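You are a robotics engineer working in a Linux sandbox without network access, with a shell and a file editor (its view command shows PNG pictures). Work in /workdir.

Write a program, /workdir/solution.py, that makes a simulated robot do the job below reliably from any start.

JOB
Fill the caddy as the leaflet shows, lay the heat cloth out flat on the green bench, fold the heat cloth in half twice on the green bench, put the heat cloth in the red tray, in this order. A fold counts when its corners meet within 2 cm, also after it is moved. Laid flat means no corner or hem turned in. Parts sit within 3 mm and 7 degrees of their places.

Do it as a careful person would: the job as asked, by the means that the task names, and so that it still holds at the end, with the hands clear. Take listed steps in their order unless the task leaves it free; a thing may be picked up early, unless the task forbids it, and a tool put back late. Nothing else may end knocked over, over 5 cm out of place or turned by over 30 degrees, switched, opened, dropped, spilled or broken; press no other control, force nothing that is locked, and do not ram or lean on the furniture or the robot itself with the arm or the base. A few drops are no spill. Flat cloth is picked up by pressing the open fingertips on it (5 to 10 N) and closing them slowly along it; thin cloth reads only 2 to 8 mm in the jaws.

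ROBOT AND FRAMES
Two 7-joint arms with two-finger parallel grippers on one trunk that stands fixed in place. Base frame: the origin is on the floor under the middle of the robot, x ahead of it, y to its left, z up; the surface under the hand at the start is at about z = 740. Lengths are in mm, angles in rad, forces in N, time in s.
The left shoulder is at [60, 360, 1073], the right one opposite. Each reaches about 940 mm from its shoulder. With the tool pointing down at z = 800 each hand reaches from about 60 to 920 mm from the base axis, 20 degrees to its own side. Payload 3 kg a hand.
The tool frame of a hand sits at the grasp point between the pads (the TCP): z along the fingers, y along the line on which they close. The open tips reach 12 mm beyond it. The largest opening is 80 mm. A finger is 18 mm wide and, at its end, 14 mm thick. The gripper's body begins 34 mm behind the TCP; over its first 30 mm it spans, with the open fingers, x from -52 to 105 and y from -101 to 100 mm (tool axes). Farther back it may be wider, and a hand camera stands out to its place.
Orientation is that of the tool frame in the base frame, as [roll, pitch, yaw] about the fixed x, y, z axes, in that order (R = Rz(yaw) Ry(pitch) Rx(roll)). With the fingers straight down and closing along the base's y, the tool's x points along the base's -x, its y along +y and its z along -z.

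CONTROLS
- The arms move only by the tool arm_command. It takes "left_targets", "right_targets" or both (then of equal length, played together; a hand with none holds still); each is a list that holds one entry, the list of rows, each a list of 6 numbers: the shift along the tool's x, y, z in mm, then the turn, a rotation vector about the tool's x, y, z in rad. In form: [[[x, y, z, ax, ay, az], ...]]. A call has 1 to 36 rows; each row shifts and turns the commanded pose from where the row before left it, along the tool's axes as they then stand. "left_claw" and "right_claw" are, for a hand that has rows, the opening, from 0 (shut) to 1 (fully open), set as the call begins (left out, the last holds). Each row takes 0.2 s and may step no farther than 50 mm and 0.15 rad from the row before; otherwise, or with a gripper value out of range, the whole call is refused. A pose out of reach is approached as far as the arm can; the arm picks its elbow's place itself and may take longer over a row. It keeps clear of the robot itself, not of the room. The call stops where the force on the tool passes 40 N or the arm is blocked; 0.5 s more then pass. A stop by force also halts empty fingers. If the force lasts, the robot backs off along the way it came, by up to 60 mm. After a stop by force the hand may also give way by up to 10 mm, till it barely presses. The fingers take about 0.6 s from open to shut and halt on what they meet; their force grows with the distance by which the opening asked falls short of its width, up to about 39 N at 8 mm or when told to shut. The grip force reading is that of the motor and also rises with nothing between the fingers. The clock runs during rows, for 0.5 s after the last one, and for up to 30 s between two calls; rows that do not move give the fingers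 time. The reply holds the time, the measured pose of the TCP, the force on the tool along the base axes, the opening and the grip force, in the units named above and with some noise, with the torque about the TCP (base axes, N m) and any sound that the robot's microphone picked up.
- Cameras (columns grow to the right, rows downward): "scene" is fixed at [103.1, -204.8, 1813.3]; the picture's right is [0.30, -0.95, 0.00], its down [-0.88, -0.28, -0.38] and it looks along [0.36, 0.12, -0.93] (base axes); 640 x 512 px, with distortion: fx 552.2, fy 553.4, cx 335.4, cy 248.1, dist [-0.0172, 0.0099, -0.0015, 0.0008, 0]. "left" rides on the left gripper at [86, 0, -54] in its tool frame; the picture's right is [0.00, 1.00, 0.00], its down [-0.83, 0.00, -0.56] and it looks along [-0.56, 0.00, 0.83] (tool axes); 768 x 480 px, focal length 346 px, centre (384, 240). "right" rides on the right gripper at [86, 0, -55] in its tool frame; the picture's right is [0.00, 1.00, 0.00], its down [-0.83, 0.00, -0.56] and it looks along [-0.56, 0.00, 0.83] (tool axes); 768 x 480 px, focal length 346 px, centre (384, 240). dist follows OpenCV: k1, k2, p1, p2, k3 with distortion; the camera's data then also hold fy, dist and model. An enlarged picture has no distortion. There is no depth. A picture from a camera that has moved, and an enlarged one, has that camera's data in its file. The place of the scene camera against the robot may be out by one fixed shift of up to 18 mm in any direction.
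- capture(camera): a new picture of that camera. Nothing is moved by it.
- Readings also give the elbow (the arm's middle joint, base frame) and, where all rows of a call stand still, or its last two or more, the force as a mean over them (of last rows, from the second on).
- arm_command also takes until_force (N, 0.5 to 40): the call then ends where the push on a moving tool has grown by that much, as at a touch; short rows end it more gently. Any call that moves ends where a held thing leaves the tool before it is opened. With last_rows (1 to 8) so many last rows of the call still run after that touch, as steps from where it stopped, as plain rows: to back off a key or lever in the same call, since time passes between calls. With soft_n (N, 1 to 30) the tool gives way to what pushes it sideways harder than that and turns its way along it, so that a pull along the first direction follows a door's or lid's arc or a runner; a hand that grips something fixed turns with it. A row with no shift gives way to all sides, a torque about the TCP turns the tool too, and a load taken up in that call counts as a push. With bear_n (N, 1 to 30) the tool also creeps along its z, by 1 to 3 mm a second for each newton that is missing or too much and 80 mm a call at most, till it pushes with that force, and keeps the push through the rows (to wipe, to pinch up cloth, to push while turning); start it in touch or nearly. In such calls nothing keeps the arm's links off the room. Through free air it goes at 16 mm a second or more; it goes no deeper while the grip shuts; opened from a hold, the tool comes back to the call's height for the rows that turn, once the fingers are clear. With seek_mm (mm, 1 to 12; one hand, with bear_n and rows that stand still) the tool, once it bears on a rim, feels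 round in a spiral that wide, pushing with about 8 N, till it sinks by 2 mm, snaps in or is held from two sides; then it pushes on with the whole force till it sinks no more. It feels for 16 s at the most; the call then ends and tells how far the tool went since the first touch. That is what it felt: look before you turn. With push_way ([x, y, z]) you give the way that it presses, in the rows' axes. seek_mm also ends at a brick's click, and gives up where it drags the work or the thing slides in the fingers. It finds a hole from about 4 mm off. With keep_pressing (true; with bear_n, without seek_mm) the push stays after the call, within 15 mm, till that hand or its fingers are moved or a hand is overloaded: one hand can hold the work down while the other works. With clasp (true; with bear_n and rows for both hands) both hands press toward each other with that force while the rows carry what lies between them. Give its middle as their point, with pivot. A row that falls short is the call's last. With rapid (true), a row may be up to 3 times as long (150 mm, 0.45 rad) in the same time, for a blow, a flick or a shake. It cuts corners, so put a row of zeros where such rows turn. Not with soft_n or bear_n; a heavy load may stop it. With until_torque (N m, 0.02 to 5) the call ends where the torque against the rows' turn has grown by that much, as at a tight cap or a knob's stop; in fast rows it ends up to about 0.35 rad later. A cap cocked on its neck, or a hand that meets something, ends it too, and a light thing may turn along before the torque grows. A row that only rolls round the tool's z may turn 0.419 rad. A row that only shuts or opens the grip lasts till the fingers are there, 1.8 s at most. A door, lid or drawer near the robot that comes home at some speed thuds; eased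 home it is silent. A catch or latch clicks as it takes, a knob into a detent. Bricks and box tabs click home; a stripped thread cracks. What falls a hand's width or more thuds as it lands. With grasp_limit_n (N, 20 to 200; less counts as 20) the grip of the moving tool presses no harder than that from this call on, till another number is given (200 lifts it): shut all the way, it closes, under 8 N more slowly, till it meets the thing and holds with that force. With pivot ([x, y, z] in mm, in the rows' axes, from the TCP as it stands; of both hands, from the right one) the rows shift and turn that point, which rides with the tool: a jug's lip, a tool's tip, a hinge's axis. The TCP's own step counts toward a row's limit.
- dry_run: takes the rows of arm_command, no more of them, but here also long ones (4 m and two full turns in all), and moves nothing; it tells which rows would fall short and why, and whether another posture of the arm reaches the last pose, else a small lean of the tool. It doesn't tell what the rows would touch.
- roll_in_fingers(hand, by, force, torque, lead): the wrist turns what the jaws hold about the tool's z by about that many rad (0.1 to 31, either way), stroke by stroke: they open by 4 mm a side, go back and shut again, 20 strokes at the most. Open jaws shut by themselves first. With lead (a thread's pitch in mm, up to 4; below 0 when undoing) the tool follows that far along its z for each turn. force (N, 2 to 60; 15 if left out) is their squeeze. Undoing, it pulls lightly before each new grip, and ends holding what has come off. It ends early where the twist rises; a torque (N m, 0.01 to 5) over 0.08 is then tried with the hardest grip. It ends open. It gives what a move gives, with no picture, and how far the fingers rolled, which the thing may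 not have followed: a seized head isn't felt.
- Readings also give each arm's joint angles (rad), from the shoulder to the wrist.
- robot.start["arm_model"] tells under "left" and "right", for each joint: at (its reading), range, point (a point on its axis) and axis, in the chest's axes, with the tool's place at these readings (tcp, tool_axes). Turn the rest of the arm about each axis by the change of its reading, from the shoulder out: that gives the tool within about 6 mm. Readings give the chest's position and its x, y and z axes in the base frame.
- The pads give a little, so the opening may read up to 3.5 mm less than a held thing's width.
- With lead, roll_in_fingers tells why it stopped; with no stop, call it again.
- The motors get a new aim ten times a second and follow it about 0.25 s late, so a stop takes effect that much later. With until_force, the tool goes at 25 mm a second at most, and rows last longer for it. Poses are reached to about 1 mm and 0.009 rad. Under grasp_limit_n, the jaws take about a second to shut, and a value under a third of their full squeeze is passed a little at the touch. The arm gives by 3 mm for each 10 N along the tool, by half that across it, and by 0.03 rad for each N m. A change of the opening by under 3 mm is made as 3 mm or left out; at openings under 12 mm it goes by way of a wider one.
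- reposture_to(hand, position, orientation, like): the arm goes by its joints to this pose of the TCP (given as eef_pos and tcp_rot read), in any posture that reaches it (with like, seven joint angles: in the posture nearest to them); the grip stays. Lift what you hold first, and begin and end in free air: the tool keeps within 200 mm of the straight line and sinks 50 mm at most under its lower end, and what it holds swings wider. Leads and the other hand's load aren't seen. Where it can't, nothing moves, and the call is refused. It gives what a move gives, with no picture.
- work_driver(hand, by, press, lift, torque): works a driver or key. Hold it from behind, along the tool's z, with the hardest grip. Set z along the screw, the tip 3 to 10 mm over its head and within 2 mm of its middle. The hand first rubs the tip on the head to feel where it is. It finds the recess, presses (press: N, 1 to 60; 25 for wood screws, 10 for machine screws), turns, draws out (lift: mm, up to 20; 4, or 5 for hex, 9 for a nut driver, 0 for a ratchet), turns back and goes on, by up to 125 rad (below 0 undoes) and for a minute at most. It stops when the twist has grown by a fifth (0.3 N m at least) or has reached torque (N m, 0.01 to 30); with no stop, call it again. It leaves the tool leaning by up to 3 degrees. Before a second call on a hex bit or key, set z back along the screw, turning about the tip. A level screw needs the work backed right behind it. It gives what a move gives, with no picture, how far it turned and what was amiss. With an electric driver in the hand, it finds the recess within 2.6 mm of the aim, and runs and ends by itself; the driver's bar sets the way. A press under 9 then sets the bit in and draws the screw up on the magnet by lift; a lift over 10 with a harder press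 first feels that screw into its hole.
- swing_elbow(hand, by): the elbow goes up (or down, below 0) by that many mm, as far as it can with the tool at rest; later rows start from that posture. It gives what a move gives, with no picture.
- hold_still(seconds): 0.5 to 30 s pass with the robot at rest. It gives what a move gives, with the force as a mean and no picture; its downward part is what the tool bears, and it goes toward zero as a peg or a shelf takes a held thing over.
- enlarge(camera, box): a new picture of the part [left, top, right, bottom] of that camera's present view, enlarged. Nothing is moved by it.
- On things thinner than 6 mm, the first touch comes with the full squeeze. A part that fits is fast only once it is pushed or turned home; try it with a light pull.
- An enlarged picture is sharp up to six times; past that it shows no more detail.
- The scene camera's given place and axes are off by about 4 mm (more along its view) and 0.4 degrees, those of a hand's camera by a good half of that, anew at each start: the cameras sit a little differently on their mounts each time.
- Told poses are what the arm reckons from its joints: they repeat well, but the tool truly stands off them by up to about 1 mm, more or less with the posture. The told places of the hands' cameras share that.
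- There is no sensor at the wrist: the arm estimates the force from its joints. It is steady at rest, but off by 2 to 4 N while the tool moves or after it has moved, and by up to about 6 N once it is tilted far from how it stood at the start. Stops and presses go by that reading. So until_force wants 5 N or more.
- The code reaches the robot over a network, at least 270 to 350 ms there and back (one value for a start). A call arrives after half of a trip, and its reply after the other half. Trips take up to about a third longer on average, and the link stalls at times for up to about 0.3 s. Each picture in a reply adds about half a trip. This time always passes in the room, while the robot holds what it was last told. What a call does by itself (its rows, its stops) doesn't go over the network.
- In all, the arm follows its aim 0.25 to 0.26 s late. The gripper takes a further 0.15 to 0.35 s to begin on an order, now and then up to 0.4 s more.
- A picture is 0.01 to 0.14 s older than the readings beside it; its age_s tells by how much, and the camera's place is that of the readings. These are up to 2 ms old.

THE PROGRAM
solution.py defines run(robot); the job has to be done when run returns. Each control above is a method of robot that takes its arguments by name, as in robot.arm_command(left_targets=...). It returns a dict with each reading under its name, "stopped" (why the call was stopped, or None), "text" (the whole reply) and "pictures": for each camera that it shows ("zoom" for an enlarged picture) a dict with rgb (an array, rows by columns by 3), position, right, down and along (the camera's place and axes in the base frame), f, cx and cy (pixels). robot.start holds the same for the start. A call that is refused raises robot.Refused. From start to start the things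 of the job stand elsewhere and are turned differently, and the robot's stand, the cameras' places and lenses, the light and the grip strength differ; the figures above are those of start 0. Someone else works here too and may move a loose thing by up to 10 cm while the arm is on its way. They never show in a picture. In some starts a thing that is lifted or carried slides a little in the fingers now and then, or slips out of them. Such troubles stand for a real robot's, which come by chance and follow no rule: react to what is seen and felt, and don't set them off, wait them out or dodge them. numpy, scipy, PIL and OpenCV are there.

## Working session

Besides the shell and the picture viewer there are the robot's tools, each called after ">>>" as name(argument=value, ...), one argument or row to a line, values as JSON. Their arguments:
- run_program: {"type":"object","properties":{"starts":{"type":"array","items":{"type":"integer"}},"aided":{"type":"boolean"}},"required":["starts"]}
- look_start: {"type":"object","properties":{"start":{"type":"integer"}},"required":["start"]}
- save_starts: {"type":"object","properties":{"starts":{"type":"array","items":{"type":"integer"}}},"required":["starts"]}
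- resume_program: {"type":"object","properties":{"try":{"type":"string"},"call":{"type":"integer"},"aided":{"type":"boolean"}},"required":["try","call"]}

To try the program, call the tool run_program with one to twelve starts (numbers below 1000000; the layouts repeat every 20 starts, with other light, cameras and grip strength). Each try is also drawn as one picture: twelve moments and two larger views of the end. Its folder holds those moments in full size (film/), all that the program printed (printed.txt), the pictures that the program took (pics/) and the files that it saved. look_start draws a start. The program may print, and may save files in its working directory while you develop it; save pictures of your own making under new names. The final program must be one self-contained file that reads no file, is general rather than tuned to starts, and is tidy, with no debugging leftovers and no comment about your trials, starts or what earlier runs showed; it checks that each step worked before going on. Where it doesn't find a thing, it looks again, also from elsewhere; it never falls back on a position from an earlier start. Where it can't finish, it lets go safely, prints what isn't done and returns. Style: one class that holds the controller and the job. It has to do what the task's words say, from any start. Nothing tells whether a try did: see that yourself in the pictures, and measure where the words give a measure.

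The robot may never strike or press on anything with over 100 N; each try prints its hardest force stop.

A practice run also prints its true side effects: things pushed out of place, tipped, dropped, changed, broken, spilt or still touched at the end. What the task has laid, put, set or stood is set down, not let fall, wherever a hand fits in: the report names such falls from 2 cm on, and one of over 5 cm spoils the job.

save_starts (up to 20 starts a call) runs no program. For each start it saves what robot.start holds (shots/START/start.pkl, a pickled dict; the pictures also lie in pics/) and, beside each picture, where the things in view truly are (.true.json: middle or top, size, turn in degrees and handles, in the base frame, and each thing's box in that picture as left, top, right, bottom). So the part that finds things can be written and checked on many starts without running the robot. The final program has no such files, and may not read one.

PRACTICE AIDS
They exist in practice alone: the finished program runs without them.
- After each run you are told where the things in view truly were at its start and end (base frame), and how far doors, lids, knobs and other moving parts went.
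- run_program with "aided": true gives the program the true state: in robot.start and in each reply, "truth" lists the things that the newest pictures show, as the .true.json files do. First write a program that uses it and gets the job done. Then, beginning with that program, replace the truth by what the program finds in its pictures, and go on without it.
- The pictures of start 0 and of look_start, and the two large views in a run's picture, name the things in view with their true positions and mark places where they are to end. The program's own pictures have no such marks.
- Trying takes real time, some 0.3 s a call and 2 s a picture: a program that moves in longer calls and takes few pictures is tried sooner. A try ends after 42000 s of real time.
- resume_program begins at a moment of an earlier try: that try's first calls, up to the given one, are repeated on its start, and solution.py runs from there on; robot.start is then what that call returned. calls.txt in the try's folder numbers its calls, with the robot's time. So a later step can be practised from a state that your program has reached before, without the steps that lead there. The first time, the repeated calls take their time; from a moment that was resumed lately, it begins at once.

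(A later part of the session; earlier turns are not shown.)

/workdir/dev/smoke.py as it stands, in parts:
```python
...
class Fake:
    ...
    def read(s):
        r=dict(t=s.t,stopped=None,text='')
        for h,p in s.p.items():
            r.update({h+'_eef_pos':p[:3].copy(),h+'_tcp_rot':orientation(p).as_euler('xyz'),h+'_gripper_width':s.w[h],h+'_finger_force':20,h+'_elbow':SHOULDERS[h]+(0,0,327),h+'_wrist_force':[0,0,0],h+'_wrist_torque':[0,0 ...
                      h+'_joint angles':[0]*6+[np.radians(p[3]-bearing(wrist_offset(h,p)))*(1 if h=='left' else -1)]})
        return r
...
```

```bash
cd /workdir && for r in 155 158 159 160; do echo == $r; dev/S2.sh $r; done; diff -r bak/src_158 src | head -150; nproc
```

```text
== 155
320 C321 |398: .4 hch hcc r r H+7 !slip Q+19 Q+20 Q+18 DONE983 !45N !47N !70N !47N !55N UNF the right hand cannot get to [ 440. -675.  830.]
321 C346 |424: .4 hch hcc r r H+9 !slip Q+20 r Q+17 Q+13 DONE1026
322 C312 |393: .3 hch hcc r r H+11 Q+21 r Q+19 Q+20 hc !slip |1088: hhh .6 hcc hcc r r r hcc r r r .9 r .9 r .9 r r .9 r !stop UNF dev time limit
323 C337 |417: .3 hch .8 hch .9 r r r r hcc !slip r r r H+9 !slip !slip Q+28 r Q+28 hc |1366: .4 hhc .4 hhh .6 .6 hch r .9 r r r r r r r UNF dev time limit
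324 C270 |347: .3 hcc hcc r H+12 !slip Q+9 Q+7 DONE809
325 C294 |371: .4 hch hcc r r r r hcc r r r r r H+17 !slip Q+20 r Q+19 hc |1366: .4 hcc hcc r H+24 !slip Q+20 r Q+22 Q+20 DONE1907
326 C275 |351: .4 hch hcc r H+7 !slip Q+9 Q+11 DONE820
327 C277 |353: hcc .3 hcc hcc r r hcc r r r r H+28 !stop !slip Q+27 r Q+26 Q+26 Q+26 hc |1379: .4 hcc hhc r r r r r r hcc r r UNF dev time limit
328 C286 |364: .3 hcc !slip hcc r H+10 !slip Q+7 Q+8 Q+6 DONE890
329 C300 |377: .3 hcc hcc r H+5 !slip Q+10 Q+11 DONE861
330 C280 |355: .3 hch .8 hcc !55N r r r r r hcc !stop r r r r r r r H+15 !slip Q+22 Q+17 DONE1494
331 C329 |404: .4 hch .8 !stop hhc .7 hcc !stop r r r H+7 !slip Q+25 hh |1014: hch .4 hhc .4 hhc .6 hch .7 hcc r r r r r r r r r hcc r UNF dev time limit
== 158
342 C280 |359: .3 hch hcc H+10 !slip Q+10 Q+9 DONE856 !stop
349 C283 |362: .3 hcc hcc r H+7 !slip Q+14 r Q+15 !stop Q+17 DONE936
350 C288 |364: .3 hch !slip .9 .9 hcc hcc hcc hcc r r r H+12 !slip Q+16 r Q+17 Q+17 DONE1317
352 C307 |382: .3 hch !slip hcc H+29 hcc |733: hhc .2 hhh !stop .2 hhh !58N hhc UNF dev time limit
353 C285 |362: .4 hcc !stop .4 hhc !59N .3 !stop hch .2 hhc .2 hch hcc !stop !stop !stop !stop hcc UNF dev time limit
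355 C304 |385: .4 hcc r H+13 !slip Q+27 hc |810: hcc .3 hch !48N .3 hhc UNF dev time limit
359 C283 |362: .3 hch hcc !114N hcc hcc r r r r H+11 !slip Q+23 r Q+23 Q+22 DONE1250
360 !slip !slip C411 |488: .4 hch hcc H+8 !slip Q+22 r Q+21 hc |979: hch !stop UNF dev time limit
363 C349 |428: .3 hch hcc hcc r hcc r r r H+13 !slip Q-54 hh |1281: UNF dev time limit
367 C269 |346: hhc .2 hhc !slip hhc !slip !stop hhh !slip .3 hhh .4 hhh .3 hcc UNF dev time limit
370 !slip C440 |519: .3 hch hcc H+7 !slip !slip !slip Q+29 hc |1006: .3 hcc !46N hcc !slip UNF dev time limit
373 C287 |365: .4 hcc H+10 !slip !slip !stop .2 hc |718: hcc !55N .4 hhh !slip .6 .6 hcc !stop .4 hhh !slip UNF dev time limit
== 159
381 |122: .4 hh .3 hc .3 .3 hc .3 .3 hc .3 hc .3 hh .3 hc !slip .2 hc !slip UNF dev time limit
382 |124: .3 hh .4 hc .4 hc hc hc .4 .4 hc .3 hc .4 .4 hc UNF dev time limit
383 |126: .3 hh .3 hc .4 .4 hc .4 .4 hc .4 .4 hc hc .3 .3 hc !slip hc UNF dev time limit
384 |127: .3 hh .3 hh .4 hhc !slip .6 hcc .6 hhh hcc r r UNF dev time limit
385 |126: .4 hh .4 hc .4 hc .3 hc .4 .4 hc !slip hch .6 .6 hcc !slip UNF dev time limit
386 |126: .4 hh .4 hc !stop .4 hc !stop .3 hh !stop .3 .3 hc .4 .4 hc .4 .3 hhc !67N UNF dev time limit
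387 |125: hh .4 hc !stop .3 hc !slip !stop hc !stop .4 hc !stop hc !stop .3 hc .4 .4 hcc UNF dev time limit
388 |129: .3 hh .3 hc .4 .4 hhc .6 .6 hcc DONE553
389 |128: .3 hh .3 hc !slip .3 hc .3 hc .3 .3 hh !stop .3 hc !stop .4 hc !slip !stop UNF dev time limit
390 |128: .3 hh .4 hc .4 hc !stop hhc !slip .9 hhc r r r UNF dev time limit
392 |130: .3 .3 .4 hh .4 hh .4 .4 hc .3 .4 hc .3 .3 hc hc .4 .4 hc UNF dev time limit
393 |127: .4 hh .3 hc !slip .3 .3 hc !slip .4 .4 hh !slip hc !slip .3 hc .4 .4 hc UNF dev time limit
== 160
401 |125: .4 hch hhc .8 hcc H+6 !slip Q+13 hcc |690: .5 hcc .4 hch .7 .7 hhc r hcc r H+37 !slip Q+24 r Q+25 UNF dev time limit
402 |126: .3 hch .8 hcc .8 r .8 r .8 r .8 r .8 r .8 r .8 r .8 r .8 r .8 !stop r .8 hhc !stop !stop !stop !stop .4 hhc .4 hch !slip hch .5 .5 hhh UNF dev time limit
403 |129: .3 hch hcc r H+8 !slip Q+22 hhh !stop |706: !stop .6 hhc .8 hcc H+29 hcc |1092: hcc H+19 !slip Q+20 r Q+20
404 |122: .3 hcc hcc r r H+10 !stop !slip !stop !stop !stop !stop !stop !stop !stop !stop !stop !stop !stop !stop !stop !stop hh |714: .5 hhc hhc hch .4 .4 hhc .8 hhc .9 r UNF dev time limit
405 |127: .4 hch hcc r H+4 !slip Q+8 hcc |667: .3 hch .4 hcc hcc .9 hhc .9 r .9 r .9 r .9 .9 r UNF dev time limit
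406 |124: .4 .4 hch hcc r H+7 !slip Q+6 hcc !stop !stop !stop !stop !stop |666: hcc hcc H+6 !slip Q+18 hhc hch |1208: .4 hcc UNF dev time limit
407 |130: hcc .3 hhc .4 hcc hch hch r r hcc r H+16 !stop !slip Q+38 r Q+46 UNF dev time limit
408 |124: .4 hcc hcc H+6 !slip !slip Q+5 hcc !stop !stop |637: .3 hcc hhc hcc hch r !stop r r hch !slip UNF dev time limit
409 |126: .3 hhc .4 hcc .7 hcc r .5 H-56 .5 hcc !stop !stop |634: hch .5 hcc !slip hcc r r r hcc r r UNF dev time limit
410 |130: .3 hch .9 hcc hcc r H+6 !slip Q+13 hcc |762: .6 hcc r r H+23 !slip Q+26 hch !stop !stop !stop !stop !stop !stop |1283: !stop UNF dev time limit
412 |125: .3 hcc .4 hhc .7 hcc r hcc !56N hcc r !stop r !stop !stop r r r r r H+13 !slip Q+19 r Q+19 hcc !stop !stop !stop !stop !stop |1306: UNF dev time limit
413 |128: .4 hcc H+12 hcc |425: hcc H+6 !slip Q+24 r Q+22 hcc |862: .6 hcc hcc hcc hcc UNF dev time limit
diff -r bak/src_158/10_vision.py src/10_vision.py
6c6
< from itertools import combinations, islice, product
---
> from itertools import combinations, compress, islice, product
diff -r bak/src_158/30_cloth_vision.py src/30_cloth_vision.py
6a7
> INSET = 25.0  # how far from a corner the fingers take a hem
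93c94
< def find_holds(cloth, deep=False):
---
> def find_holds(cloth, deep=0):
97c98
<     A deep hold has both fingers on the cloth, and so takes only the top layer.
---
>     A hold that is one or two steps deep has both fingers on the cloth, and so takes only the top layer.
116c117,118
<         holds.append(Record(place=place, hems=hems, worth=worth, angle=angles[index], along=2.0 * index, deep=deep))
---
>         holds.append(Record(place=place, hems=hems, worth=worth, angle=angles[index], along=2.0 * index,
>                             deep=deep * (angles[index] > 65), inset=INSET, vain=False))
diff -r bak/src_158/35_cloth_plans.py src/35_cloth_plans.py
8d7
< INSET = 25.0    # how far from a corner the fingers take a hem
19c18
<     place = hold.place + hem * (hold.angle < 125) * (INSET + max(90 - hold.angle, 0) / 3)
---
>     place = hold.place + hem * (hold.angle < 125) * (hold.inset + max(90 - hold.angle, 0) / 3)
21c20
<     place = place + inward * (15 + 22 * hold.deep + edge[(np.abs(edge) < (11, 6)).all(1), 1].min(initial=0))
---
>     place = place + inward * (15 + 18 * hold.deep + edge[(np.abs(edge) < (11, 6)).all(1), 1].min(initial=0))
24c23
<     return Record(place=place, along=bearing(hem), opening=39, roll=0.0 if hold.deep else 2.0 * side, kind='corner' if hold.angle < 125 else 'hem',
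---
>     return Record(place=place, along=bearing(hem), opening=39 + 3 * hold.deep, roll=0.0 if hold.deep else 2.0 * side, kind='corner' if hold.angle < 125 else 'hem',
151,152c150,151
< def spreading_plans(cloth, holds, square, points):
<     """Ways to take the cloth by two holds that seem to be on one hem, or else by one hold, best first."""
---
> def hem_choices(cloth, holds):
>     """Pinches at two holds that seem to be on one hem, or else at one hold, with their worth."""
157c156
<         if hem < CLOTH + 50 and norm(other.place - one.place) > 135:
---
>         if hem < CLOTH + 50 and norm(other.place - one.place) > 110 + first.inset:
160c159,177
<     choices.sort(key=lambda choice: -choice[0])
---
>     return choices
> 
> 
> def bundle_choices(cloth, holds, released):
>     """Pinches that open a bundle which was let go at one or two places, with their worth.
> 
>     What trailed farthest is a true corner. The bundle is stretched between that and the end by which it was held.
>     """
>     pinches = [(norm(np.subtract(released, hold.place)).min(), hem_pinch(cloth, hold, side)) for hold in holds for side in (1, -1)]
>     length = max(reach for reach, _ in pinches)
>     tips = [(pinch.worth / 2 + (reach - length) / 100, pinch) for reach, pinch in pinches]
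>     return [(worth - 1, [tip]) for worth, tip in tips] + [
>         (worth + end.worth / 2 - reach / 200, [end, tip])
>         for (worth, tip), (reach, end) in product(tips, pinches) if norm(tip.place - end.place) > 150]
> 
> 
> def spreading_plans(choices, square, points):
>     """Ways to make the pinches of one of the choices and lift the cloth, best first."""
>     choices = sorted(choices, key=lambda choice: -choice[0])
165c182,184
<             yield Record(**vars(plan), paths=lifting_paths(plan.poses, square))
---
>             plan.paths = lifting_paths(plan.poses, square)
>             if hands_apart(zip(*plan.paths.values())):
>                 yield plan
diff -r bak/src_158/40_control.py src/40_control.py
108,109c108,109
<         """Travel with an empty hand. Where the arm jams, give it its usual posture, then the other arm too."""
<         for jammed in ([], [hand], [OTHER[hand], hand]):
---
>         """Travel with an empty hand. Where the arm is wound up or jams, give it its usual posture, then the other arm too."""
>         for jammed in ([hand] * (self.winding(hand) > 1.5), [hand], [OTHER[hand], hand]):
115a116,119
>     def winding(self, hand):
>         """How far the upper arm is twisted. Much of that swings the elbow out when the arm is drawn in."""
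>         return abs(self.readings[hand + '_joint angles'][2])
> 
117c121
<         self.move({hand: within_reach(hand, raised([self.pose(hand)], max(self.pose(hand)[2], 1090)))})
---
>         self.move({hand: within_reach(hand, raised([self.pose(hand)], max(self.pose(hand)[2], 1120)))})
168d171
<             self.reach(hand, self.parking[hand], 1000, opening=80)
169a173,176
>             self.reach(hand, self.parking[hand], 1000, opening=80)
>             if self.winding(hand) > 0.6:
>                 self.reset_posture(hand)
>                 self.reach(hand, self.parking[hand], 1000)
172c179,181
<         if self.readings[hand + '_elbow'][2] < 1320:
---
>         """Swing an elbow that has strayed sideways back to the top."""
>         sideways = across(unit(wrist_offset(hand, self.pose(hand))[:2]))
>         if abs((self.readings[hand + '_elbow'] - SHOULDERS[hand])[:2] @ sideways) > 60:
diff -r bak/src_158/60_cloth.py src/60_cloth.py
78a79,80
>                     for hand in paths:
>                         self.raise_elbow(hand)
84c86
<     def touch(self, poses, heights):
---
>     def touch(self, poses, heights, step=15):
89c91
<         if not self.move(above(lambda hand: [8 + heights[hand]]), step=15):
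---
>         if not self.move(above(lambda hand: [8 + heights[hand]]), step=step):
124,126c126,129
<             self.touch(holding, dict.fromkeys(holding, -4))
<             self.grip(holding, None, rows=3, bear_n=7)
<             self.grip(holding, opening, rows=2, bear_n=7)
---
>             self.move({hand: self.pose(hand) + (0, 0, 1, 0, 0, 0) for hand in holding}, rest=1)  # a hand that gave way returns
>             if self.touch(holding, dict.fromkeys(holding, -4), 2):
>                 self.grip(holding, None, rows=3, bear_n=7)
>                 self.grip(holding, opening, rows=2, bear_n=7)
131a135
>         self.released = [self.pose(hand)[:2] for hand in hands]
145c149,176
<     def lay_with_both(self, hem_side, flip):
---
>     def lead(self, paths, step, rest=0):
>         """Lead the held cloth along paths. False if it was lost or the way was barred.
> 
>         A light grip may be reported as lost while the cloth is still between the fingers; then the move goes on.
>         Where an arm falls short, it goes on with its elbow raised.
>         """
>         for _ in range(12):
>             rows = self.steps(paths, step)
>             if not all(map(self.has_cloth, paths)):
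>                 break
>             if self.move(paths, step=step, rest=rest):
>                 return True
>             if 'out of reach' in self.readings['text']:
>                 for hand in paths:
>                     self.raise_elbow(hand)
>             elif 'left the tool' not in self.readings['text']:
>                 break
>             reached = norm(rows - list(map(self.pose, paths))).sum(1).argmin()
>             paths = dict(zip(paths, rows[min(reached + 1, len(rows) - 1):].swapaxes(0, 1)))
>         return False
> 
2
```

```bash
cd /workdir && cat > dev/ST.py <<'E'
import sys,re,glob,numpy as np
rows={0:[],1:[]}
for r in sys.argv[1:]:
  for d in sorted(glob.glob(f'runs/{r}_start*')):
    s=int(d.split('start')[-1]); n=int(s%20 in (0,3,7,10,13,15)); H=''
    try: L=open(d+'/log.txt').read().split('\n')
    except: continue
    for l in L:
        if 'FOLDED 330' in l: H=re.findall(r'\[[\d, ]+\]\)$',l); H=H and H[0]
        if re.match(r'\[\d+\] stack 0 ',l):
            a=[int(x) for x in re.findall(r'-?\d+',l.split('stack 0')[1])][:15]
            rows[n].append(a); print('N' if n else 'W',r,s,H,l.split('stack 0')[1]); break
for n in rows:
    if rows[n]: print(n,len(rows[n]),np.median(rows[n],0))
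E
python dev/ST.py 152 155 156 158 160 | sort -k1,1 -s; grep -h "stack" runs/158_start{355,360,370,350,342,349}/log.txt | head -50
```

```text
  10.]
 22.5]
0 21 [-45.   1.   0.   5.   1.   2.   0.  -5.   1.   0.   2.   3.   6.  13.
1 20 [45.  -4.5  0.   2.5 -7.5  2.   0.  -8.   3.   0.   2.   4.5  9.5 23.
N 152 300 [5, 6])  45 [-1  0  3 -7] [-4  0 -1  4] [0 2 3 6] 12 11 5.4
N 152 303 [4, 9])  45 [-11   0   3 -10] [  4   0 -13  -2] [0 0 3 6] 23 22 4.3
N 152 307 [9, 13])  45 [-4  0  2 -9] [-1  0 -8  0] [ 0  6  7 18] 19 13 5.0
N 152 310 [4, 8])  45 [-3  0 -2 -7] [ 5  0  8 15] [ 6  7  8 12] 18 17 5.6
N 152 313 [7, 13])  45 [-6  0 -1 -6] [11  0  0  5] [ 0  5 10 14] 16 13 4.4
N 155 320 [6, 7])  45 [ -6   0  -3 -13] [-5  0 -5  7] [ 0  2  3 11] 18 17 3.9
N 155 323 [6, 9])  45 [-20   0   1 -20] [16  0 -3  7] [0 0 7 7] 29 28 4.2
N 155 327 [11, 28])  45 [  5   0 -11  -2] [ -4   0 -24  -7] [ 3  4  3 16] 26 26 4.9
N 155 330 [10, 15])  45 [ -6   0 -11 -15] [3 0 7 7] [ 0  2  4 15] 21 17 5.0
N 156 333 [9, 10])  45 [-106    0   16  -21] [16  0 74 59] [-740 -730 -740 -740] 135 135 3.6
N 156 340 [14, 30])  45 [43  0 -5 21] [ -28    0  -35 -123] [0 0 0 3] 125 125 4.0
N 158 350 [6, 12])  45 [ 9  0  6 -1] [ -5   0 -11   0] [ 0  3 13 11] 16 13 4.4
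N 158 355 [9, 13])  45 [ -4   0   6 -13] [ 5  0  1 18] [0 2 4 0] 27 26 4.6
N 158 360 [5, 8])  45 [  0   0   2 -10] [-8  0 -3  7] [ 0  1  5 14] 22 17 4.9
N 158 363 [2, 13])  45 [-27   0  18  12] [ 15   0 -16 -14] [ 8  9  1 10] 55 55 4.6
N 158 370 [5, 7])  45 [-16   0   5  -8] [11  0 -9  2] [4 3 6 6] 29 28 4.4
N 160 403 [6, 8])  45 [  0   0   1 -11] [-7  0 -8 12] [0 1 1 2] 23 23 4.4
N 160 407 [7, 16])  45 [-17   0  10  -5] [ 11   0 -14  -5] [ 0 14 13 14] 39 37 5.0
N 160 410 [3, 6])  45 [-1  0  6 -5] [ -3   0 -11  -4] [ 0 10  6  7] 13 13 4.9
N 160 413 [4, 6])  45 [-5  0 12 -4] [  1   0 -14  -3] [0 1 5 9] 23 23 4.9
W 152 301 [3, 6])  -45 [1 0 3 0] [0 0 1 4] [0 2 3 6] 8 5 4.6
W 152 302 [12, 13])  -45 [-2  0  7  5] [  2   0 -10  -8] [ 0  2  4 18] 22 15 4.5
W 152 306 [6, 8])  -45 [1 0 3 0] [ 4  0 -1  3] [0 2 3 4] 6 5 4.5
W 152 309 [9, 13])  -45 [-1  0 10  2] [ 6  0 -9 -9] [ 0  4  5 19] 25 18 4.9
W 155 321 [3, 9])  -45 [-5  0  8  1] [  0   0 -10  -5] [ 0  6  9 19] 21 16 4.8
W 155 322 [6, 11])  -45 [-1  0  5 -4] [  2   0 -12  -8] [ 0  1 11 18] 21 15 5.4
W 155 324 [9, 12])  -45 [-1  0  2  0] [5 0 0 4] [0 1 2 7] 7 6 4.8
W 155 325 [12, 17])  -45 [ 3  0  8 -1] [ 5  0 -7  0] [ 0  2  3 19] 20 13 4.8
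W 155 326 [5, 7])  -45 [1 0 7 4] [ 4  0 -2  1] [0 2 3 3] 9 9 5.0
W 155 328 [8, 10])  -45 [ 4  0  1 -1] [2 0 2 6] [0 2 3 4] 7 6 4.4
W 155 329 [4, 5])  -45 [-1  0  3 -1] [ 4  0 -5 -2] [2 2 2 5] 10 10 5.1
W 155 331 [5, 7])  -45 [ 8  0 12 -4] [ -2   0 -11   8] [0 1 2 3] 25 25 4.3
W 156 341 [7, 27])  -45 [-15   0  37  38] [21  0  2 16] [0 0 0 0] 55 55 5.2
W 158 342 [6, 10])  -45 [8 0 5 3] [-4  0  2  4] [0 1 2 3] 10 9 4.8
W 158 349 [4, 7])  -45 [6 0 9 7] [-8  0 -8 -6] [ 0  2 10 10] 14 12 5.3
W 158 359 [10, 11])  -45 [-7  0  1  1] [ 9  0 -5 -4] [ 0  9  8 16] 22 16 5.0
W 160 401 [4, 6])  -45 [-3  0  5 -1] [ 2  0 -5 -2] [0 1 7 9] 13 11 4.6
W 160 405 [4, 4])  -45 [5 0 8 6] [-2  0 -5 -2] [0 3 4 5] 9 9 4.6
W 160 406 [6, 7])  -45 [2 0 4 1] [1 0 2 6] [0 2 3 3] 6 6 4.6
W 160 408 [5, 6])  -45 [2 0 4 1] [ 0  0 -2  2] [0 1 3 5] 5 5 4.6
W 160 412 [12, 13])  -45 [-1  0 -1 -4] [2 0 1 2] [ 0  1  3 19] 19 4 4.5
[718] stack 1 45 [ -5   0   5 -15] [ 4  0  1 17] [0 1 4 0] 26 26 4.1
[722] stack 0 45 [ -4   0   6 -13] [ 5  0  1 18] [0 2 4 0] 27 26 4.6
[846] stack 1 45 [  1   0   2 -11] [-8  0 -3  7] [ 0  1  6 14] 24 19 4.6
[850] stack 0 45 [  0   0   2 -10] [-8  0 -3  7] [ 0  1  5 14] 22 17 4.9
[909] stack 1 45 [-17   0   5  -9] [ 9  0 -9  1] [3 3 6 6] 28 28 4.1
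[913] stack 0 45 [-16   0   5  -8] [11  0 -9  2] [4 3 6 6] 29 28 4.4
[1150] stack 1 45 [10  0  7  0] [ -5   0 -11   0] [ 0  3 13 11] 16 13 4.0
[1154] stack 0 45 [ 9  0  6 -1] [ -5   0 -11   0] [ 0  3 13 11] 16 13 4.4
[731] stack 1 -45 [9 0 5 3] [-3  0  2  4] [0 1 2 3] 10 10 4.2
[735] stack 0 -45 [8 0 5 3] [-4  0  2  4] [0 1 2 3] 10 9 4.8
[760] stack 1 -45 [7 0 9 8] [-8  0 -8 -5] [ 0  2 10 11] 14 12 4.9
[764] stack 0 -45 [6 0 9 7] [-8  0 -8 -6] [ 0  2 10 10] 14 12 5.3
```

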